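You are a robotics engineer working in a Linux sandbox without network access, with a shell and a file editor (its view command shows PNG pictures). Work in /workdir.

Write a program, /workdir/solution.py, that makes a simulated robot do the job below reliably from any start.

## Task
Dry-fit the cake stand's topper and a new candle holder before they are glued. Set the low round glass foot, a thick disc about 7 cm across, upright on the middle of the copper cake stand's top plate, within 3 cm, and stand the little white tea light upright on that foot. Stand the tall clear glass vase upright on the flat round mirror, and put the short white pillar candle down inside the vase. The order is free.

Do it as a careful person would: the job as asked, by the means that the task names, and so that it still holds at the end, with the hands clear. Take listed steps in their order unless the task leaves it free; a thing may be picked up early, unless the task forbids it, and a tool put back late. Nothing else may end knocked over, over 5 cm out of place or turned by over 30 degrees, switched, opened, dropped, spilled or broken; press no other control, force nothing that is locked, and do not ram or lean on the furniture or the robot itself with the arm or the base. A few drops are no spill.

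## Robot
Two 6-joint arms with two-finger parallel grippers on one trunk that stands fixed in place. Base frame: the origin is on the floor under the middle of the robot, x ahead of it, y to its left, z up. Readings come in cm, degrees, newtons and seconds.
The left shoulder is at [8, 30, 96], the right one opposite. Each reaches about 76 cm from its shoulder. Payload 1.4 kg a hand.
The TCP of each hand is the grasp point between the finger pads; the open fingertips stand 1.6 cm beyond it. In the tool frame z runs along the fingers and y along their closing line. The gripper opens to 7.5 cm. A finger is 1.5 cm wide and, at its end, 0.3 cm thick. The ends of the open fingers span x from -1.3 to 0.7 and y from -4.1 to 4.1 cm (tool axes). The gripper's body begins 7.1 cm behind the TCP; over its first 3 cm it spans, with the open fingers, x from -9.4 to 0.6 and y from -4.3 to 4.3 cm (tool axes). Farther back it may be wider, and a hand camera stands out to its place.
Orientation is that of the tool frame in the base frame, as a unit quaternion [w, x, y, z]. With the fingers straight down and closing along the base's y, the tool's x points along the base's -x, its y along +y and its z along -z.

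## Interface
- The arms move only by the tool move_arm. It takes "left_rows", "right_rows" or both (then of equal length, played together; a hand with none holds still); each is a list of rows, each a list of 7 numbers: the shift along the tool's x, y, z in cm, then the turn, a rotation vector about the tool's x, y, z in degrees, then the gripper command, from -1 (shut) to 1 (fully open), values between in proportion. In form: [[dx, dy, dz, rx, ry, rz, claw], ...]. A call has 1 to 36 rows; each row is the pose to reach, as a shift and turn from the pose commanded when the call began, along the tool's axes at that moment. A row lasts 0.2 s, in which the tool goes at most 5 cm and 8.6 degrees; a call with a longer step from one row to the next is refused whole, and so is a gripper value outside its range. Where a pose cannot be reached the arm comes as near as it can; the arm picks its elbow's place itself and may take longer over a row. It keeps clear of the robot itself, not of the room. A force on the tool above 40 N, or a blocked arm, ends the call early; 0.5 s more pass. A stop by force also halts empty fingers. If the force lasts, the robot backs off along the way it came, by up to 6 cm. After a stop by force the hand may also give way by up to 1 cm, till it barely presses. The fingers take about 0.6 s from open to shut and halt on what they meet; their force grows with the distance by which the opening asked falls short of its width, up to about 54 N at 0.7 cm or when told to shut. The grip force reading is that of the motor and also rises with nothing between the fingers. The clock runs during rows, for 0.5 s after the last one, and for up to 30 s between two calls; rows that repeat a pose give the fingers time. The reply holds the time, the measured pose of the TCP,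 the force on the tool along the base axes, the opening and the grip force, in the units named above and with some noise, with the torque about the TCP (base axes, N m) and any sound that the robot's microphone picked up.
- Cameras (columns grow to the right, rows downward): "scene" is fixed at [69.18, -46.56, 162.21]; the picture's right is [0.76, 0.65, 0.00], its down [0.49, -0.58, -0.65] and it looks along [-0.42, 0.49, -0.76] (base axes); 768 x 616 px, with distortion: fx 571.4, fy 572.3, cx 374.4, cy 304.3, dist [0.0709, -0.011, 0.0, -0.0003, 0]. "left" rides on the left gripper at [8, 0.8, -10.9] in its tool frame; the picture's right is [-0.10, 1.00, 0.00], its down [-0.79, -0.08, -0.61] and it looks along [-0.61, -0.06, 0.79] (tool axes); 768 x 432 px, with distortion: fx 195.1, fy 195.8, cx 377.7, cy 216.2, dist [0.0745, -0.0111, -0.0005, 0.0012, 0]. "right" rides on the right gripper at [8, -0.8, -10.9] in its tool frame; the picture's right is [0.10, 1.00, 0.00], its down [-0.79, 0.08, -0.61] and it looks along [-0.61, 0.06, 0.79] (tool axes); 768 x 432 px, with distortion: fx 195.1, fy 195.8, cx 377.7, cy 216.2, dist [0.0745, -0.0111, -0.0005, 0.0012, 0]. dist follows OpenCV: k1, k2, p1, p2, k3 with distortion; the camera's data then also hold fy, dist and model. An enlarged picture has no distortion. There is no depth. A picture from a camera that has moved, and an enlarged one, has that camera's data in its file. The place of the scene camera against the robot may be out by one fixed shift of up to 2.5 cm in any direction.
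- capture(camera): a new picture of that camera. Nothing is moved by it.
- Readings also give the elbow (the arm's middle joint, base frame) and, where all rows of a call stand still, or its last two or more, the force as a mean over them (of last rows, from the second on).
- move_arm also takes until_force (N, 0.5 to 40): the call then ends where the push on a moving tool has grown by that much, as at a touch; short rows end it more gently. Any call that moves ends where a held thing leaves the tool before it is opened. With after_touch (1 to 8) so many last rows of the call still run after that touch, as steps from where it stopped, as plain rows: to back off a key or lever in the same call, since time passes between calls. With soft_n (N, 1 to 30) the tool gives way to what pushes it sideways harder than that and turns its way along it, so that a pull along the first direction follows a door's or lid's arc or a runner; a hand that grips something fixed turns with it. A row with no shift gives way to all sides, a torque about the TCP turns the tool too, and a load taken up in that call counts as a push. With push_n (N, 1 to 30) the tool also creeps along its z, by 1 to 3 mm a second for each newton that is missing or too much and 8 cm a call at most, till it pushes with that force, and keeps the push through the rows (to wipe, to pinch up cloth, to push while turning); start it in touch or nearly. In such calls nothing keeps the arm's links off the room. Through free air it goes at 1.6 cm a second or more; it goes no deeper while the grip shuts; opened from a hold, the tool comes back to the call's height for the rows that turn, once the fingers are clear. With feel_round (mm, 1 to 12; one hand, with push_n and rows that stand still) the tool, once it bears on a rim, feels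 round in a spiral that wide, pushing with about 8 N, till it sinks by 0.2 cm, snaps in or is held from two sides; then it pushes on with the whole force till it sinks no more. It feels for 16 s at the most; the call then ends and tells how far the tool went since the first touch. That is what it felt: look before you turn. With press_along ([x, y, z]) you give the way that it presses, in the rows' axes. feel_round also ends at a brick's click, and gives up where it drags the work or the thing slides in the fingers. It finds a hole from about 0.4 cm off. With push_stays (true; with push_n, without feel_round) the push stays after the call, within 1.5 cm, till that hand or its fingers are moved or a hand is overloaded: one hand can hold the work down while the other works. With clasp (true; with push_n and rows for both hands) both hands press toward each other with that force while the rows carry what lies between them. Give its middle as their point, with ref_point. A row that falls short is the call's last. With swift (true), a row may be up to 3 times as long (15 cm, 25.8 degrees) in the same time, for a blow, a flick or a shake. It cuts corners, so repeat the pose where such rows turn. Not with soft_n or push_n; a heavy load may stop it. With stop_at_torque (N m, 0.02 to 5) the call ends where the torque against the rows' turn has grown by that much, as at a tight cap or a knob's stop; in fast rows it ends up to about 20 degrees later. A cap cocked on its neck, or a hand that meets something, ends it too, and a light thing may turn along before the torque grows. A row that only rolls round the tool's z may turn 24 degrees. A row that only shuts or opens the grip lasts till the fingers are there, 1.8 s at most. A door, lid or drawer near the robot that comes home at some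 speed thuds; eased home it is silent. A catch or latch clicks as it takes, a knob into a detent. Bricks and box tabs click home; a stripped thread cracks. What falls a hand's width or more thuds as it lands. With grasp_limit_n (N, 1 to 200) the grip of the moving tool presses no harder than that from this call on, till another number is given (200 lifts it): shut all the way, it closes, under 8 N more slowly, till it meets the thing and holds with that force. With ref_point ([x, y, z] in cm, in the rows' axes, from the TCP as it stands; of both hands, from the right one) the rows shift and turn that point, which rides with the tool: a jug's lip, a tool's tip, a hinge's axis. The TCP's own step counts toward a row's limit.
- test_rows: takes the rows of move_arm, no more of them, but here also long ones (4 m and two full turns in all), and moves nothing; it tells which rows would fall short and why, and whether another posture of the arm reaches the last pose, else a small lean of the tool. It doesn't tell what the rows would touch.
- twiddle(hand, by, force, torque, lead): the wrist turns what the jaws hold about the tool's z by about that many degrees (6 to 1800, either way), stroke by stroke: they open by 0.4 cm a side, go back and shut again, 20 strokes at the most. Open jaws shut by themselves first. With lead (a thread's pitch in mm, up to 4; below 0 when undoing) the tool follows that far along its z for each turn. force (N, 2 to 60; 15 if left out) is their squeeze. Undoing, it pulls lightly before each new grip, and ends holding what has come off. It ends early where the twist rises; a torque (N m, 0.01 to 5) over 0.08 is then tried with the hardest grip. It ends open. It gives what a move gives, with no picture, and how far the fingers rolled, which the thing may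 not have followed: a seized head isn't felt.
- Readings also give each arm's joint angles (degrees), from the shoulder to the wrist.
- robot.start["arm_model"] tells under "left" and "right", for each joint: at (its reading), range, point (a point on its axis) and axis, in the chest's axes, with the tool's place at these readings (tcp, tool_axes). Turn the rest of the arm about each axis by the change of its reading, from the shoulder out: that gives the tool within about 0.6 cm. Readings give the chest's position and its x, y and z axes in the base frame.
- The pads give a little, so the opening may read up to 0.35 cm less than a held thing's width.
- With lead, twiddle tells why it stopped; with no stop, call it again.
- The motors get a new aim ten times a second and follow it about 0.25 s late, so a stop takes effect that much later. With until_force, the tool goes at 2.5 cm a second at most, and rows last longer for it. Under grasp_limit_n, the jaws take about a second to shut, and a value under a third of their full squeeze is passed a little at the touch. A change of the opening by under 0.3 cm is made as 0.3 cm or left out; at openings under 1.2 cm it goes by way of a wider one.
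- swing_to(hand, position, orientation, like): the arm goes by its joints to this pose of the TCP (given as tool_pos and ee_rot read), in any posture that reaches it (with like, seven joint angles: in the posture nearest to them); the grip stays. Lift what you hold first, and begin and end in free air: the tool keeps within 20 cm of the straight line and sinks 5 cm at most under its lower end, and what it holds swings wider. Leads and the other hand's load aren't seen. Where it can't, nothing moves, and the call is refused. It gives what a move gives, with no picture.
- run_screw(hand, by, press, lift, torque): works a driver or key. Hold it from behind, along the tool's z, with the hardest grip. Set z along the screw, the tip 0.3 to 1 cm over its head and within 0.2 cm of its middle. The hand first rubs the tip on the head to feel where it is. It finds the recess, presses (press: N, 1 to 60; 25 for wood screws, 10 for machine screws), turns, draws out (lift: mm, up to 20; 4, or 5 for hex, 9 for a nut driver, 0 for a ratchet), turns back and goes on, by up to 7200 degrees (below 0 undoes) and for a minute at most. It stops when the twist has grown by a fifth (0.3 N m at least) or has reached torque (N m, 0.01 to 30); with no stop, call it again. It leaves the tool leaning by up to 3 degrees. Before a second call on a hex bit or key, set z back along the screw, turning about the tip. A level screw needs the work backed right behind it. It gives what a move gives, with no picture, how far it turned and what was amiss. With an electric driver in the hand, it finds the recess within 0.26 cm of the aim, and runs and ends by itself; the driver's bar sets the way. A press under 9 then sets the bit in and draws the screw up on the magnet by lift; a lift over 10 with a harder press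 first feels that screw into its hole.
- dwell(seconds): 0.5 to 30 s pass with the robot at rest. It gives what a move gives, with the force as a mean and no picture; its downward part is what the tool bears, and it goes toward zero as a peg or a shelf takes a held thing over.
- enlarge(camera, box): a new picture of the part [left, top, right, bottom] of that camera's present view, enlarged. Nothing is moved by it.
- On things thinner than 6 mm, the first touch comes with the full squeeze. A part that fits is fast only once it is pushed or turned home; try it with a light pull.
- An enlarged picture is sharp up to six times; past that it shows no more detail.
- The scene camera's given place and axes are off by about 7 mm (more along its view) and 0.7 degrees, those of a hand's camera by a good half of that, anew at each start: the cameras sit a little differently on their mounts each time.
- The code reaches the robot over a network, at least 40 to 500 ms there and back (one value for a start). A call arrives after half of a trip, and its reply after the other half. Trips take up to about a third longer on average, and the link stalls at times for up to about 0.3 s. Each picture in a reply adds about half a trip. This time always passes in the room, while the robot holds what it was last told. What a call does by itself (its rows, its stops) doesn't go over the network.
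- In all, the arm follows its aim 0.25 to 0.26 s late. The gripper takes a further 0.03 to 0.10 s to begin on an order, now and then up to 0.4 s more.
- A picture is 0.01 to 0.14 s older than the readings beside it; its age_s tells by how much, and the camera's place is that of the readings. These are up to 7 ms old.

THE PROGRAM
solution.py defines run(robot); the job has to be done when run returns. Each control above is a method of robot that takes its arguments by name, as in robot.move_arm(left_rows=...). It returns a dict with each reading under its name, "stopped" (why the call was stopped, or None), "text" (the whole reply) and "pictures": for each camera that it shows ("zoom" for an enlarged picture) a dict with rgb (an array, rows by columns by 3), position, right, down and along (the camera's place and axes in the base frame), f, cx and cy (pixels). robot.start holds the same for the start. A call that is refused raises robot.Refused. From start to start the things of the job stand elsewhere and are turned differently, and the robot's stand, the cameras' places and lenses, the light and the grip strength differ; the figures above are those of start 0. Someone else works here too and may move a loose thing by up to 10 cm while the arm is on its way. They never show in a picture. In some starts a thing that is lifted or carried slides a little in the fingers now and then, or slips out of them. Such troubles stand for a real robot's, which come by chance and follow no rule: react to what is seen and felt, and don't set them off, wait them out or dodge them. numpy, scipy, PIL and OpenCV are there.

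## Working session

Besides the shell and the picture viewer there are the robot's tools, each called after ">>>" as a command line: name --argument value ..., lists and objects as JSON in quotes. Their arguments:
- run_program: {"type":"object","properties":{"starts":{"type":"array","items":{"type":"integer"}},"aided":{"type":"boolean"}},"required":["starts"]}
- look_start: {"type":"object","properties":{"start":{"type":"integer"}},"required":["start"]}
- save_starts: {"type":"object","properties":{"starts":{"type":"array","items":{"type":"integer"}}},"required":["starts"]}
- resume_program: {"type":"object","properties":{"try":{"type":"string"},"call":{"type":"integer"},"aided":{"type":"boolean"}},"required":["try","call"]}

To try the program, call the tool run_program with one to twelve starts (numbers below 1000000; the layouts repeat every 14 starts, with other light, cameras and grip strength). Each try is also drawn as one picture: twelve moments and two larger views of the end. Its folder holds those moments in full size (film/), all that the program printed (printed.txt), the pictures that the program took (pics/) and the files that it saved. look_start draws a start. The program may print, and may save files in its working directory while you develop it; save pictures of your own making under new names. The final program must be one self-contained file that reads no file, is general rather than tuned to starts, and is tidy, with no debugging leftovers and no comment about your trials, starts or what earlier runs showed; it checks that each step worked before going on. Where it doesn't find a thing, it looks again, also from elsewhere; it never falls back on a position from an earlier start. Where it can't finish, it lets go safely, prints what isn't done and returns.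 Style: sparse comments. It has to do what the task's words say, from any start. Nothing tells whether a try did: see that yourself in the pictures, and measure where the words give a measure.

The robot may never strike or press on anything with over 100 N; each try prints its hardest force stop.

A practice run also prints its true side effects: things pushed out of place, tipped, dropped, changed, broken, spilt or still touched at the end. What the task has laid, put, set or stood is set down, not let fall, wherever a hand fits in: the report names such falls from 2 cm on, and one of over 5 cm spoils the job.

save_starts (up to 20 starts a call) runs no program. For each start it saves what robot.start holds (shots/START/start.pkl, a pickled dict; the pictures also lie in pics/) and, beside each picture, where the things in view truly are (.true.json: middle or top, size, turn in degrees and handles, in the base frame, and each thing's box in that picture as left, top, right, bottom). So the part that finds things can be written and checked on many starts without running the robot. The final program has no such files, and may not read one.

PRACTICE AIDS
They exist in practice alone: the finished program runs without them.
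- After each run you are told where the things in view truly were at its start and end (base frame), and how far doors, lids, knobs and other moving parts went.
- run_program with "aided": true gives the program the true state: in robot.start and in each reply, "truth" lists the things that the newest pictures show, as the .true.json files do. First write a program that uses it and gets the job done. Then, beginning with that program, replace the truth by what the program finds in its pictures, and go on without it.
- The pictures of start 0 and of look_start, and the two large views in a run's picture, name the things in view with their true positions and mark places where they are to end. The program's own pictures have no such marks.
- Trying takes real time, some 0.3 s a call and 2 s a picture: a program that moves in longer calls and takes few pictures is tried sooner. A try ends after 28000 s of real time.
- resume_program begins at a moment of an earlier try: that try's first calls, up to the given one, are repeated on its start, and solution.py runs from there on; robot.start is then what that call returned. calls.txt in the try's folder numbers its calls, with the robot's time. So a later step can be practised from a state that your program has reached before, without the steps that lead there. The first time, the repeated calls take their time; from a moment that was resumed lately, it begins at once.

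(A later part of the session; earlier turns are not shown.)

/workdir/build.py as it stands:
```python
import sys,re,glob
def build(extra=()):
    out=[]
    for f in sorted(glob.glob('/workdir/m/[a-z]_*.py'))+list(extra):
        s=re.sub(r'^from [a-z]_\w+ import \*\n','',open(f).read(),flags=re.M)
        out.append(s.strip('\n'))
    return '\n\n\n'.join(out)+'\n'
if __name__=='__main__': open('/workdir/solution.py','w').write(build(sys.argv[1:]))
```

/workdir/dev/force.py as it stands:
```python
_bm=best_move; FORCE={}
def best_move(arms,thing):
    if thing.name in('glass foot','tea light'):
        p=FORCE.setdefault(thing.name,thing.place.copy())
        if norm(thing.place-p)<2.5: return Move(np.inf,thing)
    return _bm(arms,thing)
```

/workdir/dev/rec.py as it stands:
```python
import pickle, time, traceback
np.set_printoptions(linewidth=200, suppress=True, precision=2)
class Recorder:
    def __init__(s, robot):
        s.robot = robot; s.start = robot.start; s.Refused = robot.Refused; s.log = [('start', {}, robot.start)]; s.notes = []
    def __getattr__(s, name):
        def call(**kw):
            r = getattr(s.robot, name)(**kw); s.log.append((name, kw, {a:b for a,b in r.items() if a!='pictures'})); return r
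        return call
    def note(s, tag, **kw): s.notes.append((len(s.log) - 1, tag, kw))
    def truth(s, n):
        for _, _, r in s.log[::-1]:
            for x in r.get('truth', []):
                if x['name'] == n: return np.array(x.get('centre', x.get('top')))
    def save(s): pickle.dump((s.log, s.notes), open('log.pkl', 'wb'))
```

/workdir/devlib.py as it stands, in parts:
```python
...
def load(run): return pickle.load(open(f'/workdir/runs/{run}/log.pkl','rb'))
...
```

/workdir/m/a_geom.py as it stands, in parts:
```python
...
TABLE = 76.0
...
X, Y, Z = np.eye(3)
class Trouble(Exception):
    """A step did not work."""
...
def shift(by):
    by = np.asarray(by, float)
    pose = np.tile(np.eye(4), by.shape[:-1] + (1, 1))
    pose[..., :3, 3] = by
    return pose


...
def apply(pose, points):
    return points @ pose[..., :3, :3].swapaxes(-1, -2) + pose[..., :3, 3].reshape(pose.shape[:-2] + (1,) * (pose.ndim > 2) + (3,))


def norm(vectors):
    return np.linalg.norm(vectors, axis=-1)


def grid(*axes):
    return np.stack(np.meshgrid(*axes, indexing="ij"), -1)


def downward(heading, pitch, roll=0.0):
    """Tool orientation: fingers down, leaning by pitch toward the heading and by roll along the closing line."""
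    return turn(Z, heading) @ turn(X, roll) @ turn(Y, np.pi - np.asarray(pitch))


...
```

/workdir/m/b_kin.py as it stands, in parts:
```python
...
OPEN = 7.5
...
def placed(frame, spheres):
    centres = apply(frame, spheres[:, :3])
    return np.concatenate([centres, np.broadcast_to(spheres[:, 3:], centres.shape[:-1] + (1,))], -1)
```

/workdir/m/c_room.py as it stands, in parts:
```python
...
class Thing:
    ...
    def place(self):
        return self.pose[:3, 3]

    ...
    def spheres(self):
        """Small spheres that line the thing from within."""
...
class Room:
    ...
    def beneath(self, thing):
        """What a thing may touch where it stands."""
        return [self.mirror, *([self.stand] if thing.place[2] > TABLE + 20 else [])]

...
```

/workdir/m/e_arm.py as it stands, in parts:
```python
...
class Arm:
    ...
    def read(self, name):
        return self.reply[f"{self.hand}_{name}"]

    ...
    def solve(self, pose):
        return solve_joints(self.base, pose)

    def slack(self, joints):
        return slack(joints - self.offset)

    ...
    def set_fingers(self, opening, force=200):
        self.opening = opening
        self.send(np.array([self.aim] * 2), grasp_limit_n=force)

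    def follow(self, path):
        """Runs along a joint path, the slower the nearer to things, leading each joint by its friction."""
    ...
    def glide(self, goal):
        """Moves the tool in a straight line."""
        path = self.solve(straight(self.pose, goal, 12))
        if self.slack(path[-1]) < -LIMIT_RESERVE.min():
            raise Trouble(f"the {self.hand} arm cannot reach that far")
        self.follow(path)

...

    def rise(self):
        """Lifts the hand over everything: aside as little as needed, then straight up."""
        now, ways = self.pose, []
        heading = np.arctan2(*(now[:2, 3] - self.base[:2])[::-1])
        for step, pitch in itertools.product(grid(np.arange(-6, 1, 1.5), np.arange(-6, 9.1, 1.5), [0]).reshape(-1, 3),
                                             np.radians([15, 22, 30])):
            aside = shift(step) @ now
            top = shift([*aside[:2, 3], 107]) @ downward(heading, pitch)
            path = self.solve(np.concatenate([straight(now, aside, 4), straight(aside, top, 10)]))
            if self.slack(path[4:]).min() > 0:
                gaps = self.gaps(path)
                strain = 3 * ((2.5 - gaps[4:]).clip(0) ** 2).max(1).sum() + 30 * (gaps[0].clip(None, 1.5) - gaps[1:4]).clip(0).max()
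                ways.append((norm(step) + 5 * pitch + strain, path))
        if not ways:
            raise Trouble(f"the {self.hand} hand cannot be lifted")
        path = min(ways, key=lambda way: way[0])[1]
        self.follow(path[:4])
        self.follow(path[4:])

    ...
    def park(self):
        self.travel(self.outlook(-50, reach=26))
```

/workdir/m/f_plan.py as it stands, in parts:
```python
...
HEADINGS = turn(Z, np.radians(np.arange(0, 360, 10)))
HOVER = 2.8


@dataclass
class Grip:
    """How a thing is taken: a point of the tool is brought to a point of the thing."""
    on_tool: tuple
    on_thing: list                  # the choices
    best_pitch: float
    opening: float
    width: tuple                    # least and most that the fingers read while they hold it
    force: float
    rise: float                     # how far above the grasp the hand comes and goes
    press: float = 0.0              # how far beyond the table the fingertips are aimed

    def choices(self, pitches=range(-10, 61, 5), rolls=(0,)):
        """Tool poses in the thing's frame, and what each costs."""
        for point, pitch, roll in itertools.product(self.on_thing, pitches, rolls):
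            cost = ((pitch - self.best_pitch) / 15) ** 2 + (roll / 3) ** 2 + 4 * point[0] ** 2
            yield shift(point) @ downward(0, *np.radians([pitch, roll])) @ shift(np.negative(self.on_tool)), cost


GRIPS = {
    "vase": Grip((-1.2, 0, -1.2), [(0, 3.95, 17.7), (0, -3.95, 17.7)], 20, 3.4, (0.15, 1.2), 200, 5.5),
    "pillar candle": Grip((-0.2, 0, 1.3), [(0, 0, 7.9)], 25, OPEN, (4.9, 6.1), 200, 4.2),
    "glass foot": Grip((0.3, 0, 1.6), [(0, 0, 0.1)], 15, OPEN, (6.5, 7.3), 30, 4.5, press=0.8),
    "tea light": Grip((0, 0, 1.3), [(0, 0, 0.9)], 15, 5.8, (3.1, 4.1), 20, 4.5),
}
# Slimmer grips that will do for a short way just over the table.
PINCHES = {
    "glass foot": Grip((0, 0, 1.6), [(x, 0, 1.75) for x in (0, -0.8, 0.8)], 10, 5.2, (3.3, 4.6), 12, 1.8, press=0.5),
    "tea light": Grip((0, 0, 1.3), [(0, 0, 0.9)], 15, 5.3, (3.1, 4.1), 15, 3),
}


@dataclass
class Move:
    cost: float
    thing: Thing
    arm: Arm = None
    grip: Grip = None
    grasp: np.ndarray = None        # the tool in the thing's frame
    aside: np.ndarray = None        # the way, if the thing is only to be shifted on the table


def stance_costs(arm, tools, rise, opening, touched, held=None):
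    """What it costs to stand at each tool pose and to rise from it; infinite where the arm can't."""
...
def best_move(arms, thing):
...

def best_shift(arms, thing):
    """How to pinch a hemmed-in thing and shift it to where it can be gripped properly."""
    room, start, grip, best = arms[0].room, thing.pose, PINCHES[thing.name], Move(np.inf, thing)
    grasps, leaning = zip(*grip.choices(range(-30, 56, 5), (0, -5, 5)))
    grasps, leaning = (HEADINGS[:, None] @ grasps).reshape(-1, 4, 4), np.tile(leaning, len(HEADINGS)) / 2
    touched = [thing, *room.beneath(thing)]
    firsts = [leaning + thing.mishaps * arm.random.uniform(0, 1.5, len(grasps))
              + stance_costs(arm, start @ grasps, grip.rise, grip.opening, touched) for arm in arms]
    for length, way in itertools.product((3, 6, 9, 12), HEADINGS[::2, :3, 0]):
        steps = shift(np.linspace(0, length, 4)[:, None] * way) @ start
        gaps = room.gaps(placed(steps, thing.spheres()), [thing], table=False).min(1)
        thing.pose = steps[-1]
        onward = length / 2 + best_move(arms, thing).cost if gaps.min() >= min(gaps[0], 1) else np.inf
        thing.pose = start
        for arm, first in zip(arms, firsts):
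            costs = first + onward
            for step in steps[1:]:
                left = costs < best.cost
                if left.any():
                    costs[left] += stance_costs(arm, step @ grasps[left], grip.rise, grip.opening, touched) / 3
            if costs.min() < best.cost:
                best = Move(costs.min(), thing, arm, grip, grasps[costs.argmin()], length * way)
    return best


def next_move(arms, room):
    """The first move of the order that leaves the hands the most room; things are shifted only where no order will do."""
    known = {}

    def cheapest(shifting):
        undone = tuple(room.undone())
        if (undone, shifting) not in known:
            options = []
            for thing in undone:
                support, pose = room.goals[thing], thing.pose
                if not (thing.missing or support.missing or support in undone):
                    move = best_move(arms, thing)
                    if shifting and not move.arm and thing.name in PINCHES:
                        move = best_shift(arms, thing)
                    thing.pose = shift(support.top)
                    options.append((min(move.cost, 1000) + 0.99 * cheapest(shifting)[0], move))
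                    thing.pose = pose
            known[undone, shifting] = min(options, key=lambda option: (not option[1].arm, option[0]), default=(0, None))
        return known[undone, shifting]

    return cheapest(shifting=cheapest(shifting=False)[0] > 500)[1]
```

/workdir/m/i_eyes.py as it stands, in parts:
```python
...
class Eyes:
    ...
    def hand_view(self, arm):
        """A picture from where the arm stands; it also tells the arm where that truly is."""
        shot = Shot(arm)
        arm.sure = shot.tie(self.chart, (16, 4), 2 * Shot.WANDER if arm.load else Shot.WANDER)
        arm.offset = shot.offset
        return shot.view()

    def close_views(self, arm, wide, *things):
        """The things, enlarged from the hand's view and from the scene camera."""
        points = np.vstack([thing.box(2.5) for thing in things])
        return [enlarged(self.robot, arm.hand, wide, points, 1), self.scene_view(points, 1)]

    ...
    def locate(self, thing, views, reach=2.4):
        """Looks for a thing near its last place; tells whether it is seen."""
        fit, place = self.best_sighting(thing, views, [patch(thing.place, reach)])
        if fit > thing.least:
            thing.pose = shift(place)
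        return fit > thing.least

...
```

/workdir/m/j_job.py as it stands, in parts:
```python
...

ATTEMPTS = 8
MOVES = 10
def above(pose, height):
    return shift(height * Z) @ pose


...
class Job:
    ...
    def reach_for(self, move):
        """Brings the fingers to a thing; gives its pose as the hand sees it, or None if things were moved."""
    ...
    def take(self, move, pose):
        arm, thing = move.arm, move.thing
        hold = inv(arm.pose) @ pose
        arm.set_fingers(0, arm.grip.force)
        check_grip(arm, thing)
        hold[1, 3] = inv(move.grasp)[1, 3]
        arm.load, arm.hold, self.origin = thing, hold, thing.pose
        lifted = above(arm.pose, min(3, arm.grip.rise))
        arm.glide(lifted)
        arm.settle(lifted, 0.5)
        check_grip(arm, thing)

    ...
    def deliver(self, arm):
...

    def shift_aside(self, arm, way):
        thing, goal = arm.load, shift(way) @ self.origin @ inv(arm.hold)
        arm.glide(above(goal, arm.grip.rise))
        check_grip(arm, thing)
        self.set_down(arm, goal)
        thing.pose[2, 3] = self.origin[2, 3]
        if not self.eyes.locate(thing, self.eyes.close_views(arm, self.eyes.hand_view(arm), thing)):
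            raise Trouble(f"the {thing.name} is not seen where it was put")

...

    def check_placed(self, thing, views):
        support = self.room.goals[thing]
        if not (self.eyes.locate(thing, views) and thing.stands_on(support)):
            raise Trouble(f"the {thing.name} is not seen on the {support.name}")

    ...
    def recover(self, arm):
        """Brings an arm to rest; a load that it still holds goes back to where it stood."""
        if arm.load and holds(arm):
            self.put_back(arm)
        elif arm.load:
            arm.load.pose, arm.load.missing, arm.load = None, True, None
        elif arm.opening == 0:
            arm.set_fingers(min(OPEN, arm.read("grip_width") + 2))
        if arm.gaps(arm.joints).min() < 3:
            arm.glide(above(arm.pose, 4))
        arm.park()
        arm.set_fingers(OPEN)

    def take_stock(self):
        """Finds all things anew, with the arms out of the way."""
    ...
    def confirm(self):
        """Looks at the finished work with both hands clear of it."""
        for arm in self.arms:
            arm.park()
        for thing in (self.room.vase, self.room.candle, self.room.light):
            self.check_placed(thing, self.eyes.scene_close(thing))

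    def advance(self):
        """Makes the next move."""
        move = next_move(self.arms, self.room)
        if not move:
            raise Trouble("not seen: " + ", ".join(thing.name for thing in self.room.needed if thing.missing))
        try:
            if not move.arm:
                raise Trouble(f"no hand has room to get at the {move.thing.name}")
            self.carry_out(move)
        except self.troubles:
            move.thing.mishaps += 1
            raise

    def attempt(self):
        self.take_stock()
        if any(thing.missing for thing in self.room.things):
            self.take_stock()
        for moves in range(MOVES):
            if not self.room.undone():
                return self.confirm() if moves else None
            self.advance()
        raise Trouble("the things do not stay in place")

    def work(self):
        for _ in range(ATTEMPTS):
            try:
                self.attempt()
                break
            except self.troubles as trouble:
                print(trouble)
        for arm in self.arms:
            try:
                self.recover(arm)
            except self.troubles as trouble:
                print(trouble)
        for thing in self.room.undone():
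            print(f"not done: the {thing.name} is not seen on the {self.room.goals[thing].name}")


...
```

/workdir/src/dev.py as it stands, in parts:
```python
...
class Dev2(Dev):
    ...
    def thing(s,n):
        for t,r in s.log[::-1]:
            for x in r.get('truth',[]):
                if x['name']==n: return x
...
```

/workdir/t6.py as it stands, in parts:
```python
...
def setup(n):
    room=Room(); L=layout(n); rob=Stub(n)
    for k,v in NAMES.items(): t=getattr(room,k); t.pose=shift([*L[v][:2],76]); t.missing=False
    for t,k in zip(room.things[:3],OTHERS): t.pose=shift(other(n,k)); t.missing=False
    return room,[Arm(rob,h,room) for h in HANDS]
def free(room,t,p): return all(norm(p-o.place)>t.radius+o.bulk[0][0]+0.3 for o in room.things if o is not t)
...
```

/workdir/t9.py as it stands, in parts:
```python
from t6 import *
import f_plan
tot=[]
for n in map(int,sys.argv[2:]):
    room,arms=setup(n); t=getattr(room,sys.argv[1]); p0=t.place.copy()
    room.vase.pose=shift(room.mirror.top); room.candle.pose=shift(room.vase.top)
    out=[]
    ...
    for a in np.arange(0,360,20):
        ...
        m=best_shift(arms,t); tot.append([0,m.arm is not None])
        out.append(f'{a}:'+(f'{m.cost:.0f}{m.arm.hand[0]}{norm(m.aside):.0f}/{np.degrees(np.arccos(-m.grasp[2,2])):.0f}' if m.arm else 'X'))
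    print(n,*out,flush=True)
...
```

```bash
cd /workdir && cat > t12.py <<'E'
from t6 import *
def able(arms, thing, G_of, opening, rise, ends, first_touch):
    room, start = arms[0].room, thing.pose
    for arm in arms:
        for k in range(0,36,2):
            Ls=[L for (L,kk) in ends if kk==k]
            if not Ls: continue
            way=HEADINGS[k,:3,0]; G=G_of(way)
            if not len(G): continue
            c0=stance_costs(arm,start@G,rise,opening,[thing,room.mirror] if first_touch else []); G=G[c0<np.inf]
            for step in shift(np.linspace(0, min(Ls), 4)[1:, None] * way):
                if len(G): G=G[stance_costs(arm, step @ start @ G, rise, opening, [thing,room.mirror])<np.inf]
            if len(G): return True
    return False
def tips(leans,on): return (HEADINGS[:, None] @ downward(0, *np.radians(leans.T)) @ shift(np.negative(on))).reshape(-1, 4, 4)
PIN=shift([0,0,1.75])@tips(grid(np.arange(0,51,10),[0]).reshape(-1,2),(0.6,0,1.6))
PIN2=shift([0,0,1.75])@tips(grid(np.arange(-30,0,10),[0]).reshape(-1,2),(-0.3,0,1.6))
T=tips(grid(np.arange(-30,46,15),np.arange(-60,61,20)).reshape(-1,2),(0,0,1.6))
tot=[]
for n in map(int,sys.argv[1:]):
    room,arms=setup(n); t=room.foot; p0=t.place.copy()
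    room.vase.pose=shift(room.mirror.top); room.candle.pose=shift(room.vase.top); out=[]
    for a in np.arange(0,360,20):
        p=p0+7*np.array([np.cos(np.radians(a)),np.sin(np.radians(a)),0]); t.pose=start=shift(p)
        if not free(room,t,p): continue
        if best_move(arms,t).cost<np.inf: tot.append([1]*6); continue
        ends={}
        for k in range(0,36,2):
            for L in (3,6,9,12):
                steps = shift(np.linspace(0, L, 4)[:, None] * HEADINGS[k,:3,0])
                gaps = room.gaps(placed(steps @ start, t.spheres()), [t], table=False).min(1)
                t.pose=steps[-1]@start
                if gaps.min()<min(gaps[0],1): break
                if best_move(arms,t).cost<np.inf: ends[L,k]=1; break
        t.pose=start
        r=[able(arms,t,lambda w:PIN,5.2,1.8,ends,True),able(arms,t,lambda w:PIN2,5.2,1.8,ends,True),
           able(arms,t,lambda w:shift(0.9*Z-4.6*w)@T,0,2,ends,False),
           able(arms,t,lambda w:shift(1.8*Z-2.8*w)@T[T[:,:3,2]@w>-0.35],0,1.5,ends,True)]
        tot.append([0,*r,any(r)]); out.append(f'{a}:'+''.join('PNSB'[i] if x else '-' for i,x in enumerate(r)))
    print(n,*out,flush=True)
print(np.mean(tot,0),len(tot))
E
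(OMP_NUM_THREADS=1 timeout 560 python3 t12.py 0 1 2 3 4 5 6 > o1 2>&1 &  OMP_NUM_THREADS=1 timeout 560 python3 t12.py 7 8 9 10 11 12 13 > o2 2>&1; wait); cat o1 o2
```

```text
0 120:P-SB 140:---- 160:---- 180:---B
1 100:P-SB 120:---- 140:---- 160:---- 180:---B 200:PNSB
2
3 80:PNSB 100:---- 120:---- 140:---- 160:---- 180:----
4 100:---B 120:---B 140:---B 160:P-SB
5 0:---- 20:---- 40:---B 60:--SB 80:--SB 100:---B 120:---- 140:---- 160:---- 180:---- 200:P-SB 320:P--B 340:----
6 60:PNSB 80:P--B 100:---- 120:---- 140:---- 160:--SB 200:P-SB
[0.68 0.76 0.7  0.77 0.84 0.84] 125
7 0:---- 20:---- 40:---- 60:---B 80:P--- 100:---- 120:---- 140:---- 160:---- 180:---- 200:-NSB 340:----
8 0:---- 40:---- 80:P--B 100:--SB 120:---- 140:---- 160:---- 180:---- 200:---B 320:---- 340:----
9 120:P-SB 140:---- 160:---B 180:-N-B 200:PNSB
10 0:---- 300:P-SB 320:---- 340:----
11 100:PNSB 120:P-SB 140:--SB 160:---B 180:-NSB
12 80:PNSB 100:---- 120:---- 140:---- 160:---B
13 0:---- 20:---- 40:---B 60:--SB 80:--SB 100:---B 120:---- 140:---- 160:---- 180:---- 200:PN-B 220:PNSB 320:P--B 340:----
[0.52 0.62 0.59 0.63 0.73 0.74] 117
```

```bash
cd /workdir && cp -r m m_pinch && python3 - <<'E'
import re
p='m/f_plan.py'; s=open(p).read()
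s=s.replace('''    """How a thing is taken: a point of the tool is brought to a point of the thing."""
    on_tool: tuple
    on_thing: list                  # the choices
    best_pitch: float
    opening: float
    width: tuple                    # least and most that the fingers read while they hold it
    force: float
    rise: float                     # how far above the grasp the hand comes and goes
    press: float = 0.0              # how far beyond the table the fingertips are aimed

    def choices(self, pitches=range(-10, 61, 5), rolls=(0,)):
        """Tool poses in the thing's frame, and what each costs."""
        for point, pitch, roll in itertools.product(self.on_thing, pitches, rolls):
            cost = ((pitch - self.best_pitch) / 15) ** 2 + (roll / 3) ** 2 + 4 * point[0] ** 2
            yield shift(point) @ downward(0, *np.radians([pitch, roll])) @ shift(np.negative(self.on_tool)), cost
''','''    """How the fingers meet a thing: a point of the tool is brought to a point of the thing."""
    on_tool: tuple
    on_thing: list                  # the choices
    best_pitch: float
    opening: float
    rise: float                     # how far above the grasp the hand comes and goes
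    width: tuple = None             # least and most that the fingers read while they hold it
    force: float = 200
    press: float = 0.0              # how far the fingertips are aimed beyond what they rest on

    def choices(self):
        """Tool poses in the thing's frame, and what each costs."""
        for point, pitch in itertools.product(self.on_thing, range(-10, 61, 5)):
            yield (shift(point) @ downward(0, np.radians(pitch)) @ shift(np.negative(self.on_tool)),
                   ((pitch - self.best_pitch) / 15) ** 2)
''')
a=s.index('GRIPS = {'); b=s.index('@dataclass\nclass Move')
s=s[:a]+'''GRIPS = {
    "vase": Grip((-1.2, 0, -1.2), [(0, 3.95, 17.7), (0, -3.95, 17.7)], 20, 3.4, 5.5, (0.15, 1.2)),
    "pillar candle": Grip((-0.2, 0, 1.3), [(0, 0, 7.9)], 25, OPEN, 4.2, (4.9, 6.1)),
    "glass foot": Grip((0.3, 0, 1.6), [(0, 0, 0.1)], 15, OPEN, 4.5, (6.5, 7.3), force=30, press=0.8),
    "tea light": Grip((0, 0, 1.3), [(0, 0, 0.9)], 15, 5.8, 4.5, (3.1, 4.1), force=20),
}
# Shut fingertips push a thing along x; the foot is pushed by its raised middle.
PUSHES = {
    "glass foot": Grip((0, 0, 1.6), [(-3, 0, 1.9)], 10, 0, 1.8, press=0.5),
    "tea light": Grip((0, 0, 1.6), [(-2.9, 0, 1)], 10, 0, 2.4),
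}
PUSH_LEANS = grid(np.arange(-30, 46, 15), np.arange(-60, 61, 20)).reshape(-1, 2)
FINGER_SIDES = np.array([[0, 0, -1], [-0.7, 0, -0.7]])


'''+s[b:]
s=s.replace("aside: np.ndarray = None        # the way, if the thing is only to be shifted on the table","push: np.ndarray = None         # the way, if the thing is only to be pushed along the table")
a=s.index('def best_shift'); b=s.index('def next_move')
s=s[:a]+'''def best_push(arms, thing):
    """How to push a hemmed-in thing to where it can be gripped."""
    room, start, grip, best = arms[0].room, thing.pose, PUSHES[thing.name], Move(np.inf, thing)
    tips = (HEADINGS[:, None] @ downward(0, *np.radians(PUSH_LEANS.T)) @ shift(np.negative(grip.on_tool))).reshape(-1, 4, 4)
    leaning = np.tile(norm((PUSH_LEANS - [grip.best_pitch, 0]) / 30) ** 2, len(HEADINGS))
    for length, heading in itertools.product((3.5, 6, 9, 12), HEADINGS[::2]):
        way, grasps = heading[:3, 0], shift(apply(heading, np.array(grip.on_thing[0]))) @ tips
        steps = shift(np.linspace(0, length, 4)[:, None] * way) @ start
        gaps = room.gaps(placed(steps, thing.spheres()), [thing], table=False).min(1)
        thing.pose = steps[-1]
        onward = length / 2 + best_move(arms, thing).cost if gaps.min() >= min(gaps[0], 1) else np.inf
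        thing.pose = start
        overhang = (way @ tips[:, :3, :3] @ FINGER_SIDES.T).max(1)
        for arm in arms:
            costs = np.where(overhang < 0.4, onward + leaning + thing.mishaps * arm.random.uniform(0, 1.5, len(tips)), np.inf)
            for step in steps:
                left = costs < best.cost
                if left.any():
                    costs[left] += stance_costs(arm, step @ grasps[left], grip.rise, 0, [thing, *room.beneath(thing)]) / 2
            if costs.min() < best.cost:
                best = Move(costs.min(), thing, arm, grip, grasps[costs.argmin()], length * way)
    return best


'''+s[b:]
a=s.index('def next_move')
s=s[:a]+'''def next_move(arms, room):
    """The first move of the order that leaves the hands the most room; things are pushed only where no order will do."""
    known = {}

    def cheapest(pushing):
        undone = tuple(room.undone())
        if (undone, pushing) not in known:
            options = []
            for thing in undone:
                support, pose = room.goals[thing], thing.pose
                if not (thing.missing or support.missing or support in undone) and thing.mishaps < PATIENCE:
                    move = best_move(arms, thing)
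                    if pushing and not move.arm and thing.name in PUSHES:
                        move = best_push(arms, thing)
                    thing.pose = shift(support.top)
                    options.append((min(move.cost, 1000) + 0.99 * cheapest(pushing)[0], move))
                    thing.pose = pose
            known[undone, pushing] = min(options, key=lambda option: (not option[1].arm, option[0]), default=(0, None))
        return known[undone, pushing]

    return cheapest(pushing=cheapest(pushing=False)[0] > 500)[1]
'''
s=s.replace("HOVER = 2.8\n","HOVER = 2.8\nPATIENCE = 6                        # mishaps after which a thing is left alone\n")
open(p,'w').write(s)

p='m/e_arm.py'; s=open(p).read()
s=s.replace('''    def rise(self):
''','''    def withdraw(self):
        """Lifts the hand out of a close spot, as far as that gains room and the arm reaches."""
        path = self.solve(shift(np.linspace(0, 6, 13)[:, None] * Z) @ self.pose)
        room = np.where(self.slack(path) > 0, self.gaps(path).min(-1).clip(None, 3), -np.inf)
        if room.argmax():
            self.follow(path[:room.argmax() + 1])

    def rise(self):
''')
open(p,'w').write(s)

p='m/j_job.py'; s=open(p).read()
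s=s.replace("ATTEMPTS = 8","ATTEMPTS = 12")
s=s.replace('''        arm.load, arm.hold, self.origin = thing, hold, thing.pose
        lifted = above(arm.pose, min(3, arm.grip.rise))''','''        arm.load, arm.hold, self.origin = thing, hold, thing.pose
        lifted = above(arm.pose, 3)''')
a=s.index('    def shift_aside'); b=s.index('    def check_placed')
s=s[:a]+'''    def push(self, move, pose):
        arm, thing = move.arm, move.thing
        thing.pose = shift(move.push) @ thing.pose
        arm.glide(above(shift(move.push) @ pose @ move.grasp, -move.grip.press))
        arm.lag = np.zeros(6)
        arm.withdraw()
        if not self.eyes.locate(thing, self.eyes.close_views(arm, self.eyes.hand_view(arm), thing), 4):
            raise Trouble(f"the {thing.name} is not seen where it was pushed")

    def carry_out(self, move):
        for other in self.arms:
            if other is not move.arm:
                other.park()
        pose = self.reach_for(move)
        if pose is not None and move.push is not None:
            self.push(move, pose)
        elif pose is not None:
            self.take(move, pose)
            self.deliver(move.arm)

'''+s[b:]
s=s.replace('''            arm.load.pose, arm.load.missing, arm.load = None, True, None
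        elif arm.opening == 0:
            arm.set_fingers(min(OPEN, arm.read("grip_width") + 2))
        if arm.gaps(arm.joints).min() < 3:
            arm.glide(above(arm.pose, 4))
        arm.park()''','''            thing, arm.load = arm.load, None
            thing.pose, thing.missing = shift([*(arm.pose @ arm.hold)[:2, 3], TABLE]), True
        if arm.opening == 0 and arm.read("grip_width") > 0.15:
            arm.set_fingers(min(OPEN, arm.read("grip_width") + 2))
        arm.withdraw()
        arm.park()''')
a=s.index('    def advance'); b=s.index('    def work')
s=s[:a]+'''    def advance(self):
        """Makes the next move; tells whether there was one."""
        move = next_move(self.arms, self.room)
        if not move:
            unseen = [thing.name for thing in self.room.needed if thing.missing]
            if unseen:
                raise Trouble("not seen: " + ", ".join(unseen))
            return False
        try:
            if not move.arm:
                raise Trouble(f"no hand has room to get at the {move.thing.name}")
            self.carry_out(move)
        except self.troubles:
            move.thing.mishaps += 1
            raise
        return True

    def attempt(self):
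        self.take_stock()
        if any(thing.missing for thing in self.room.things):
            self.take_stock()
        for moves in range(MOVES):
            if not self.advance():
                return self.confirm() if moves and not self.room.undone() else None
        raise Trouble("the things do not stay in place")

'''+s[b:]
open(p,'w').write(s)
p='dev/trace.py'; s=open(p).read(); s=s.replace('r.aside','r.push'); open(p,'w').write(s)
p='t9.py'; s=open(p).read(); s=s.replace('best_shift','best_push').replace('m.aside','m.push'); open(p,'w').write(s)
E
(time OMP_NUM_THREADS=1 timeout 560 python3 t9.py foot 0 4 5 8 > o1 2>&1 &  OMP_NUM_THREADS=1 timeout 560 python3 t9.py light 0 1 3 12 > o2 2>&1; wait); cat o1 o2
```

```text
0 120:X 140:X 160:X 180:X
4 100:37l6/20 120:X 140:X 160:25r3/36
5 0:X 20:X 40:X 60:X 80:X 100:37l4/69 120:X 140:X 160:X 180:X 200:35r6/36 320:22r4/48 340:X
8 0:X 40:X 80:30l4/36 100:37l4/69 120:X 140:X 160:X 180:X 200:X 320:X 340:X
[0.54 0.64]
0 40:22l4/48 60:23r9/36 80:23l6/36
1 40:23r9/48 60:26r9/48 80:26r9/48 100:22l9/48
3 40:19l4/48 60:19r12/25 80:17r9/36
12 40:23r6/45 60:21r12/25 80:25r9/36 100:20r12/45
[0.73 1.  ]
real	1m1.097s
user	1m0.060s
sys	0m0.107s
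```

```bash
cd /workdir && grep -h "left the tool" runs/02*/trace.txt | cut -c1-260 | sed -E 's/; the commanded pose is now the measured one//'; for f in runs/02*/trace.txt; do grep -B3 "left the tool" $f | grep -E "fingers|glide|settle|route" | tail -2 | cut -c1-120; done | head -40
```

```text
[211] TROUBLE the left arm was stopped | stopped in row 5 (left hand): the held thing left the tool
[219] TROUBLE the right arm was stopped | stopped in row 7 (right hand): the held thing left the tool 290.4 ('pillar candle', [60.4, -8.8, 81.0], 6)
[96] TROUBLE the left arm was stopped | stopped in row 1 (left hand): the held thing left the tool 145.5 ('glass foot', [50.3, 9.1, 77.2], 0)
[295] TROUBLE the left arm was stopped | stopped in row 7 (left hand): the held thing left the tool 329.1 ('pillar candle', [69.6, 0.4, 80.7], 0)
[100] TROUBLE the left arm was stopped | stopped in row 5 (left hand): the held thing left the tool 111.2 ('glass foot', [64.0, 19.4, 77.2], 0)
[259] TROUBLE the left arm was stopped | stopped in row 1 (left hand): the held thing left the tool 303.2 ('glass foot', [67.2, 20.4, 77.2], 0)
[523] TROUBLE the left arm was stopped | stopped in row 8 (left hand): the held thing left the tool 620.5 ('pillar candle', [68.7, 3.0, 80.7], 0)
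[208]    settle err [ 0.02  0.03 -0.09] rot 0.2
[210]    route left gaps 2.5 2.5 2.8
[218]    settle err [ 0.   -0.07 -0.26] rot 0.5
[218]    route right gaps 2.7 2.7 2.8
[94]    fingers (0, 30) 7.04 26.9 moved [ 0.02 -0.05  0.01] 
[95]    glide err [-0.21  0.15 -0.84] z 80.5 F [-0.4, 0.7, -2.1]
[293]    fingers (0, 200) 5.39 56.6 moved [ 0.02 -0.01  0.16] 
[294]    glide err [-0.82  0.4  -2.56] z 87.6 F [-5.5, 2.8, -3.9]
[522]    settle err [-0.04 -0.07  0.06] rot 0.6
[522]    route left gaps 3.0 2.8 2.8
```

```bash
cd /workdir && cat > t13.py <<'E'
import sys,f_plan_hook
E
cat > t13.py <<'E'
from t6 import *
import f_plan
v=sys.argv[1]
g=f_plan.PUSHES['glass foot']
if 'r' in v: g.on_thing=[(-2.8,0,1.8)]
if 'h' in v: g.rise=1.4
if 's' in v: f_plan.FINGER_SIDES=np.array([[0,0,-1]])
if 'm' in v: f_plan.FINGER_SIDES=np.array([[0,0,-1],[-.45,0,-.45]])
sys.argv=['','foot',*sys.argv[2:]]
exec(open('t9.py').read())
E
(for v in r h; do echo $v; OMP_NUM_THREADS=1 python3 t13.py $v 0 4 5 8; done > o1 2>&1 &  for v in s m rhm; do echo $v; OMP_NUM_THREADS=1 python3 t13.py $v 0 4 5 8; done > o2 2>&1; wait); cat o1 o2
```

```text
r
0 120:X 140:X 160:X 180:X
4 100:37l6/20 120:X 140:X 160:25r3/36
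5 0:X 20:X 40:X 60:X 80:X 100:37l4/69 120:X 140:X 160:X 180:X 200:35r6/36 320:22r4/48 340:X
8 0:X 40:X 80:31l4/36 100:38l4/69 120:X 140:X 160:X 180:X 200:X 320:X 340:X
[0.54 0.64]
h
0 120:X 140:X 160:X 180:X
4 100:36l6/20 120:X 140:X 160:24r3/36
5 0:X 20:X 40:X 60:X 80:X 100:37l4/69 120:X 140:X 160:X 180:X 200:35r6/36 320:22r4/48 340:X
8 0:X 40:X 80:30l4/36 100:32l4/57 120:X 140:X 160:X 180:X 200:X 320:X 340:X
[0.54 0.64]
s
0 120:34l9/0 140:X 160:X 180:35r4/48
4 100:27r6/42 120:31r6/42 140:29r6/42 160:23r4/36
5 0:X 20:X 40:35l9/25 60:30l3/20 80:35l4/20 100:37l4/69 120:X 140:X 160:X 180:X 200:31r6/40 320:22r4/48 340:X
8 0:X 40:X 80:30l6/20 100:37l4/69 120:X 140:X 160:X 180:X 200:33r4/42 320:X 340:X
[0.54 0.75]
m
0 120:34l9/0 140:X 160:X 180:X
4 100:37l6/20 120:X 140:X 160:25r3/36
5 0:X 20:X 40:35l9/25 60:31l3/25 80:X 100:37l4/69 120:X 140:X 160:X 180:X 200:35r6/36 320:22r4/48 340:X
8 0:X 40:X 80:30l4/36 100:37l4/69 120:X 140:X 160:X 180:X 200:X 320:X 340:X
[0.54 0.68]
rhm
0 120:33l9/0 140:X 160:X 180:X
4 100:37l6/20 120:X 140:X 160:24r3/36
5 0:X 20:X 40:35l9/25 60:X 80:X 100:37l4/69 120:X 140:X 160:X 180:X 200:35r6/36 320:22r4/48 340:X
8 0:X 40:X 80:31l4/36 100:32l4/57 120:X 140:X 160:X 180:X 200:X 320:X 340:X
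[0.54 0.67]
```

```bash
cd /workdir && python3 - <<'E'
p='m/f_plan.py'; s=open(p).read()
s=s.replace('''        overhang = (way @ tips[:, :3, :3] @ FINGER_SIDES.T).max(1)
        for arm in arms:
            costs = np.where(overhang < 0.4, onward + leaning + thing.mishaps * arm.random.uniform(0, 1.5, len(tips)), np.inf)
''','''        sides = tips[:, :3, :3] @ FINGER_SIDES.T
        overhang = np.degrees(np.arctan2(way @ sides, Z @ sides)).max(1).clip(0)
        onward += leaning + np.where(overhang < 62, (overhang / 18) ** 2, np.inf)
        for arm in arms:
            costs = onward + thing.mishaps * arm.random.uniform(0, 1.5, len(tips))
''')
open(p,'w').write(s)
p='t9.py'; s=open(p).read(); s=s.replace("/{np.degrees(np.arccos(-m.grasp[2,2])):.0f}'","/{np.degrees(np.arccos(-m.grasp[2,2])):.0f}/{oh(m):.0f}'").replace("tot=[]","tot=[]\ndef oh(m):\n    s=m.grasp[:3,:3]@f_plan.FINGER_SIDES.T; return np.degrees(np.arctan2(m.push/norm(m.push)@s,Z@s)).max()"); open(p,'w').write(s)
E
(time OMP_NUM_THREADS=1 timeout 560 python3 t9.py foot 0 4 5 8 > o1 2>&1 &  OMP_NUM_THREADS=1 timeout 560 python3 t9.py light 0 1 3 12 > o2 2>&1; wait); cat o1 o2; python3 build.py dev/force.py dev/rec.py dev/trace.py
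```

```text
0 120:37l9/0/33 140:X 160:X 180:38r4/48/44
4 100:33r6/42/39 120:28r6/42/40 140:31r3/42/34 160:26r3/36/20
5 0:X 20:X 40:39l9/25/36 60:34l3/25/32 80:42l4/20/48 100:37l4/69/-31 120:X 140:X 160:X 180:X 200:36r4/36/28 320:23r4/48/22 340:40r4/57/54
8 0:X 40:X 80:30l4/36/-19 100:37l4/69/-56 120:X 140:X 160:X 180:X 200:39r4/42/47 320:X 340:X
[0.54 0.77]
0 40:22l4/48/2 60:19r12/36/28 80:22r9/40/40
1 40:23r9/48/-0 60:26r9/48/10 80:27r9/40/38 100:21l6/40/40
3 40:19l4/48/2 60:20r12/25/16 80:19r9/36/28
12 40:23r6/45/-0 60:21r12/25/12 80:25r9/48/47 100:20l6/48/42
[0.73 1.  ]
real	1m8.317s
user	1m7.426s
sys	0m0.322s
```

>>> run_program --starts '[8,7,3,11]' --aided true

```text
start 8: the program ran to its end; ended at 400 s after 257 calls; force stops 0; side effects: none; picture: runs/028_start8/film.png
truly, at the start (base frame, cm): glass foot middle [59.9, 12.1, 77.2], turned 42.0 degrees; cake stand's top plate top [41.9, 16.8, 97.6], turned -45.0 degrees; tea light middle [32.4, -6.6, 77.8], turned 97.0 degrees; glass foot's top top [59.9, 12.1, 78.5], turned 42.0 degrees; glass vase middle [62.6, -26.2, 85.0], turned -97.0 degrees; round mirror top [46.0, -10.6, 76.3], turned -45.0 degrees; short pillar candle middle [62.2, -1.4, 80.7], turned -45.0 degrees; cake stand middle [41.9, 16.6, 87.5], turned -45.0 degrees; loaded glue stick middle [50.2, 32.2, 77.6], slid to 0.0 (shut 0.0, open 9.6); round mirror middle [46.0, -10.6, 76.1], turned -45.0 degrees; glue gun middle [58.7, 35.7, 77.3], turned -9.0 degrees; glue gun trigger middle [56.8, 35.2, 77.3], turned to -0.0 degrees (shut 0.0, open 17.0); bead trim middle [45.4, 3.5, 77.2]; wire stand middle [62.9, 32.2, 77.4], turned to -0.0 degrees (shut 0.0, open 75.0); short candle holder middle [68.0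, 24.4, 85.8], turned -25.0 degrees; tall candle holder middle [68.6, 33.4, 87.8], turned -5.0 degrees
truly, at the end (base frame, cm): glass foot middle [41.9, 17.2, 98.9], turned 81.0 degrees; cake stand's top plate top [41.9, 16.8, 97.6], turned -45.0 degrees; tea light middle [41.9, 16.9, 101.9], turned 119.0 degrees; glass foot's top top [41.9, 17.2, 100.1], turned 81.0 degrees; glass vase middle [46.2, -11.0, 85.3], turned -70.0 degrees; round mirror top [46.0, -10.6, 76.3], turned -45.0 degrees; short pillar candle middle [46.2, -10.8, 81.9], turned -80.0 degrees; cake stand middle [41.9, 16.6, 87.5], turned -45.0 degrees; loaded glue stick middle [50.2, 32.2, 77.6], slid to 0.0 (shut 0.0, open 9.6)
truly, parts that move: loaded glue stick slides from 0 (shut) to 96 (open) mm: 0 at the start, 0 to 0 on the way, 0 at the end; glue gun trigger turns from 0 (shut) to 17 (open) degrees: -0 at the start, -0 to -0 on the way, -0 at the end; wire stand turns from 0 (shut) to 75 (open) degrees: -0 at the start, -0 to -0 on the way, -0 at the end; glue gun switch slides from 0 (shut) to 6 (open) mm: 6 at the start, 6 to 6 on the way, 6 at the end

start 7: the program ran to its end; ended at 569 s after 502 calls; force stops 0; side effects: mirror was pushed out of place; picture: runs/028_start7/film.png
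truly, at the start (base frame, cm): glass foot middle [63.4, 19.2, 77.2], turned 71.0 degrees; cake stand's top plate top [45.4, 27.4, 97.6], turned -45.0 degrees; tea light middle [32.7, -1.6, 77.8], turned 7.0 degrees; glass foot's top top [63.4, 19.2, 78.5], turned 71.0 degrees; glass vase middle [52.9, -18.8, 85.0], turned 28.0 degrees; round mirror top [49.5, 0.0, 76.3], turned -45.0 degrees; short pillar candle middle [69.9, 0.4, 80.7], turned -138.0 degrees; cake stand middle [45.5, 27.2, 87.5], turned -45.0 degrees; loaded glue stick middle [53.8, 42.8, 77.6], slid to 0.0 (shut 0.0, open 9.6); glue gun middle [62.3, 46.3, 77.3], turned -9.0 degrees; glue gun trigger middle [60.3, 45.8, 77.3], turned to -0.0 degrees (shut 0.0, open 17.0); wire stand middle [66.4, 42.8, 77.4], turned to -0.0 degrees (shut 0.0, open 75.0); bead trim middle [48.9, 14.1, 77.2]; round mirror middle [49.5, 0.0, 76.1], turned -45.0 degrees; tall candle holder middle [72.1, 44.0, 87.8], turned -5.0 degrees; short candle holder middle [71.5, 35.0, 85.8], turned -25.0 degrees
truly, at the end (base frame, cm): glass foot middle [45.7, 27.6, 98.9], turned 98.0 degrees; cake stand's top plate top [45.4, 27.4, 97.6], turned -45.0 degrees; tea light middle [44.8, 27.9, 101.9], turned 63.0 degrees; glass foot's top top [45.7, 27.6, 100.1], turned 98.0 degrees; glass vase middle [46.8, 8.2, 85.3], turned 101.0 degrees; round mirror top [47.0, 8.6, 76.3], turned -49.0 degrees; short pillar candle middle [46.5, 7.9, 81.9], turned -134.0 degrees; cake stand middle [45.5, 27.2, 87.5], turned -45.0 degrees; loaded glue stick middle [53.8, 42.8, 77.6], slid to 0.0 (shut 0.0, open 9.6)
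truly, parts that move: loaded glue stick slides from 0 (shut) to 96 (open) mm: 0 at the start, 0 to 0 on the way, 0 at the end; glue gun trigger turns from 0 (shut) to 17 (open) degrees: -0 at the start, -0 to -0 on the way, -0 at the end; wire stand turns from 0 (shut) to 75 (open) degrees: -0 at the start, -0 to -0 on the way, -0 at the end; glue gun switch slides from 0 (shut) to 6 (open) mm: 6 at the start, 6 to 6 on the way, 6 at the end
the vase cannot be brought to the mirror
the right arm was stopped
the right arm cannot reach that far

start 3: the program ran to its end; ended at 1630 s after 1474 calls; force stops 0; side effects: glass vase tipped; tealight tipped; tealight on the floor; pillar on the floor; bead trim on the floor; cake stand broken; picture: runs/028_start3/film.png
truly, at the start (base frame, cm): glass foot middle [53.0, 13.0, 77.2], turned 138.0 degrees; cake stand's top plate top [38.3, 20.3, 97.6], turned -45.0 degrees; tea light middle [35.2, 1.0, 77.8], turned 164.0 degrees; glass foot's top top [53.0, 13.0, 78.5], turned 138.0 degrees; glass vase middle [53.1, -26.9, 85.0], turned 52.0 degrees; round mirror top [42.4, -7.1, 76.3], turned -45.0 degrees; short pillar candle middle [58.7, 2.1, 80.7], turned -45.0 degrees; cake stand middle [38.4, 20.1, 87.5], turned -45.0 degrees; loaded glue stick middle [46.7, 35.7, 77.6], slid to 0.0 (shut 0.0, open 9.6); glue gun switch middle [50.2, 37.4, 79.0], slid to 0.6 (shut 0.0, open 0.6); glue gun middle [55.2, 39.2, 77.3], turned -9.0 degrees; glue gun trigger middle [53.2, 38.8, 77.3], turned to -0.0 degrees (shut 0.0, open 17.0); wire stand middle [59.3, 35.8, 77.4], turned to -0.0 degrees (shut 0.0, open 75.0); short candle holder middle [64.5, 27.9, 85.8], turned -25.0 degrees; bead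 trim middle [41.9, 7.0, 77.2]; tall candle holder middle [65.1, 36.9, 87.8], turned -5.0 degrees
truly, at the end (base frame, cm): glass vase middle [38.7, 18.5, 80.1], turned -53.0 degrees; round mirror top [42.4, -7.1, 76.3], turned -45.0 degrees; loaded glue stick middle [46.7, 35.7, 77.6], slid to 0.0 (shut 0.0, open 9.6); glue gun middle [55.2, 39.2, 77.3], turned -9.0 degrees; glue gun trigger middle [53.2, 38.8, 77.3], turned to -0.0 degrees (shut 0.0, open 17.0)
truly, parts that move: loaded glue stick slides from 0 (shut) to 96 (open) mm: 0 at the start, 0 to 0 on the way, 0 at the end; glue gun switch slides from 0 (shut) to 6 (open) mm: 6 at the start, 6 to 6 on the way, 6 at the end; glue gun trigger turns from 0 (shut) to 17 (open) degrees: -0 at the start, -0 to -0 on the way, -0 at the end; wire stand turns from 0 (shut) to 75 (open) degrees: -0 at the start, -0 to -0 on the way, -0 at the end
the tea light is not where it was
the tea light is not seen on the glass foot
the pillar candle is not seen on the vase
not seen: cake stand, vase, pillar candle, glass foot, tea light
not seen: cake stand, vase, pillar candle, glass foot, tea light
not seen: cake stand, vase, pillar candle, glass foot, tea light
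not seen: cake stand, vase, pillar candle, glass foot, tea light
not seen: cake stand, vase, pillar candle, glass foot, tea light
not seen: cake stand, vase, pillar candle, glass foot, tea light
not seen: cake stand, vase, pillar candle, glass foot, tea light
not seen: cake stand, vase, pillar candle, glass foot, tea light
not seen: cake stand, vase, pillar candle, glass foot, tea light
not done: the vase is not seen on the mirror
not done: the pillar candle is not seen on the vase
not done: the glass foot is not seen on the cake stand
not done: the tea light is not seen on the glass foot

start 11: the program ran to its end; ended at 436 s after 266 calls; force stops 0; side effects: none; picture: runs/028_start11/film.png
truly, at the start (base frame, cm): glass foot middle [52.1, 9.7, 77.2], turned 174.0 degrees; cake stand's top plate top [34.8, 16.8, 97.6], turned -45.0 degrees; tea light middle [32.0, -4.5, 77.8], turned -91.0 degrees; glass foot's top top [52.1, 9.7, 78.5], turned 174.0 degrees; glass vase middle [48.9, -29.6, 85.0], turned -95.0 degrees; round mirror top [38.9, -10.6, 76.3], turned -45.0 degrees; short pillar candle middle [55.2, -1.4, 80.7], turned -45.0 degrees; loaded glue stick middle [43.2, 32.2, 77.6], slid to 0.0 (shut 0.0, open 9.6); glue gun switch middle [46.7, 33.8, 79.0], slid to 0.6 (shut 0.0, open 0.6); cake stand middle [34.9, 16.6, 87.5], turned -45.0 degrees; glue gun middle [51.6, 35.7, 77.3], turned -9.0 degrees; glue gun trigger middle [49.7, 35.2, 77.3], turned to -0.0 degrees (shut 0.0, open 17.0); wire stand middle [55.8, 32.2, 77.4], turned to -0.0 degrees (shut 0.0, open 75.0); tall candle holder middle [61.5, 33.4, 87.8], turned -5.0 degrees; short candle holder middle [60.9, 24.4, 85.8], turned -25.0 degrees; round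 mirror middle [38.9, -10.6, 76.1], turned -45.0 degrees
truly, at the end (base frame, cm): glass foot middle [35.0, 17.0, 98.9], turned -135.0 degrees; cake stand's top plate top [34.8, 16.8, 97.6], turned -45.0 degrees; tea light middle [35.2, 16.7, 101.9], turned -54.0 degrees; glass foot's top top [35.0, 17.0, 100.1], turned -135.0 degrees; glass vase middle [38.4, -10.8, 85.3], turned -70.0 degrees; round mirror top [38.9, -10.6, 76.3], turned -45.0 degrees; short pillar candle middle [38.0, -10.6, 81.9], turned -87.0 degrees; cake stand middle [34.9, 16.6, 87.5], turned -45.0 degrees; loaded glue stick middle [43.2, 32.2, 77.6], slid to 0.0 (shut 0.0, open 9.6); glue gun switch middle [46.7, 33.8, 79.0], slid to 0.6 (shut 0.0, open 0.6); glue gun middle [51.6, 35.7, 77.3], turned -9.0 degrees; glue gun trigger middle [49.7, 35.2, 77.3], turned to -0.0 degrees (shut 0.0, open 17.0)
truly, parts that move: loaded glue stick slides from 0 (shut) to 96 (open) mm: 0 at the start, 0 to 0 on the way, 0 at the end; glue gun switch slides from 0 (shut) to 6 (open) mm: 6 at the start, 6 to 6 on the way, 6 at the end; glue gun trigger turns from 0 (shut) to 17 (open) degrees: -0 at the start, -0 to -0 on the way, -0 at the end; wire stand turns from 0 (shut) to 75 (open) degrees: -0 at the start, -0 to -0 on the way, -0 at the end
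```

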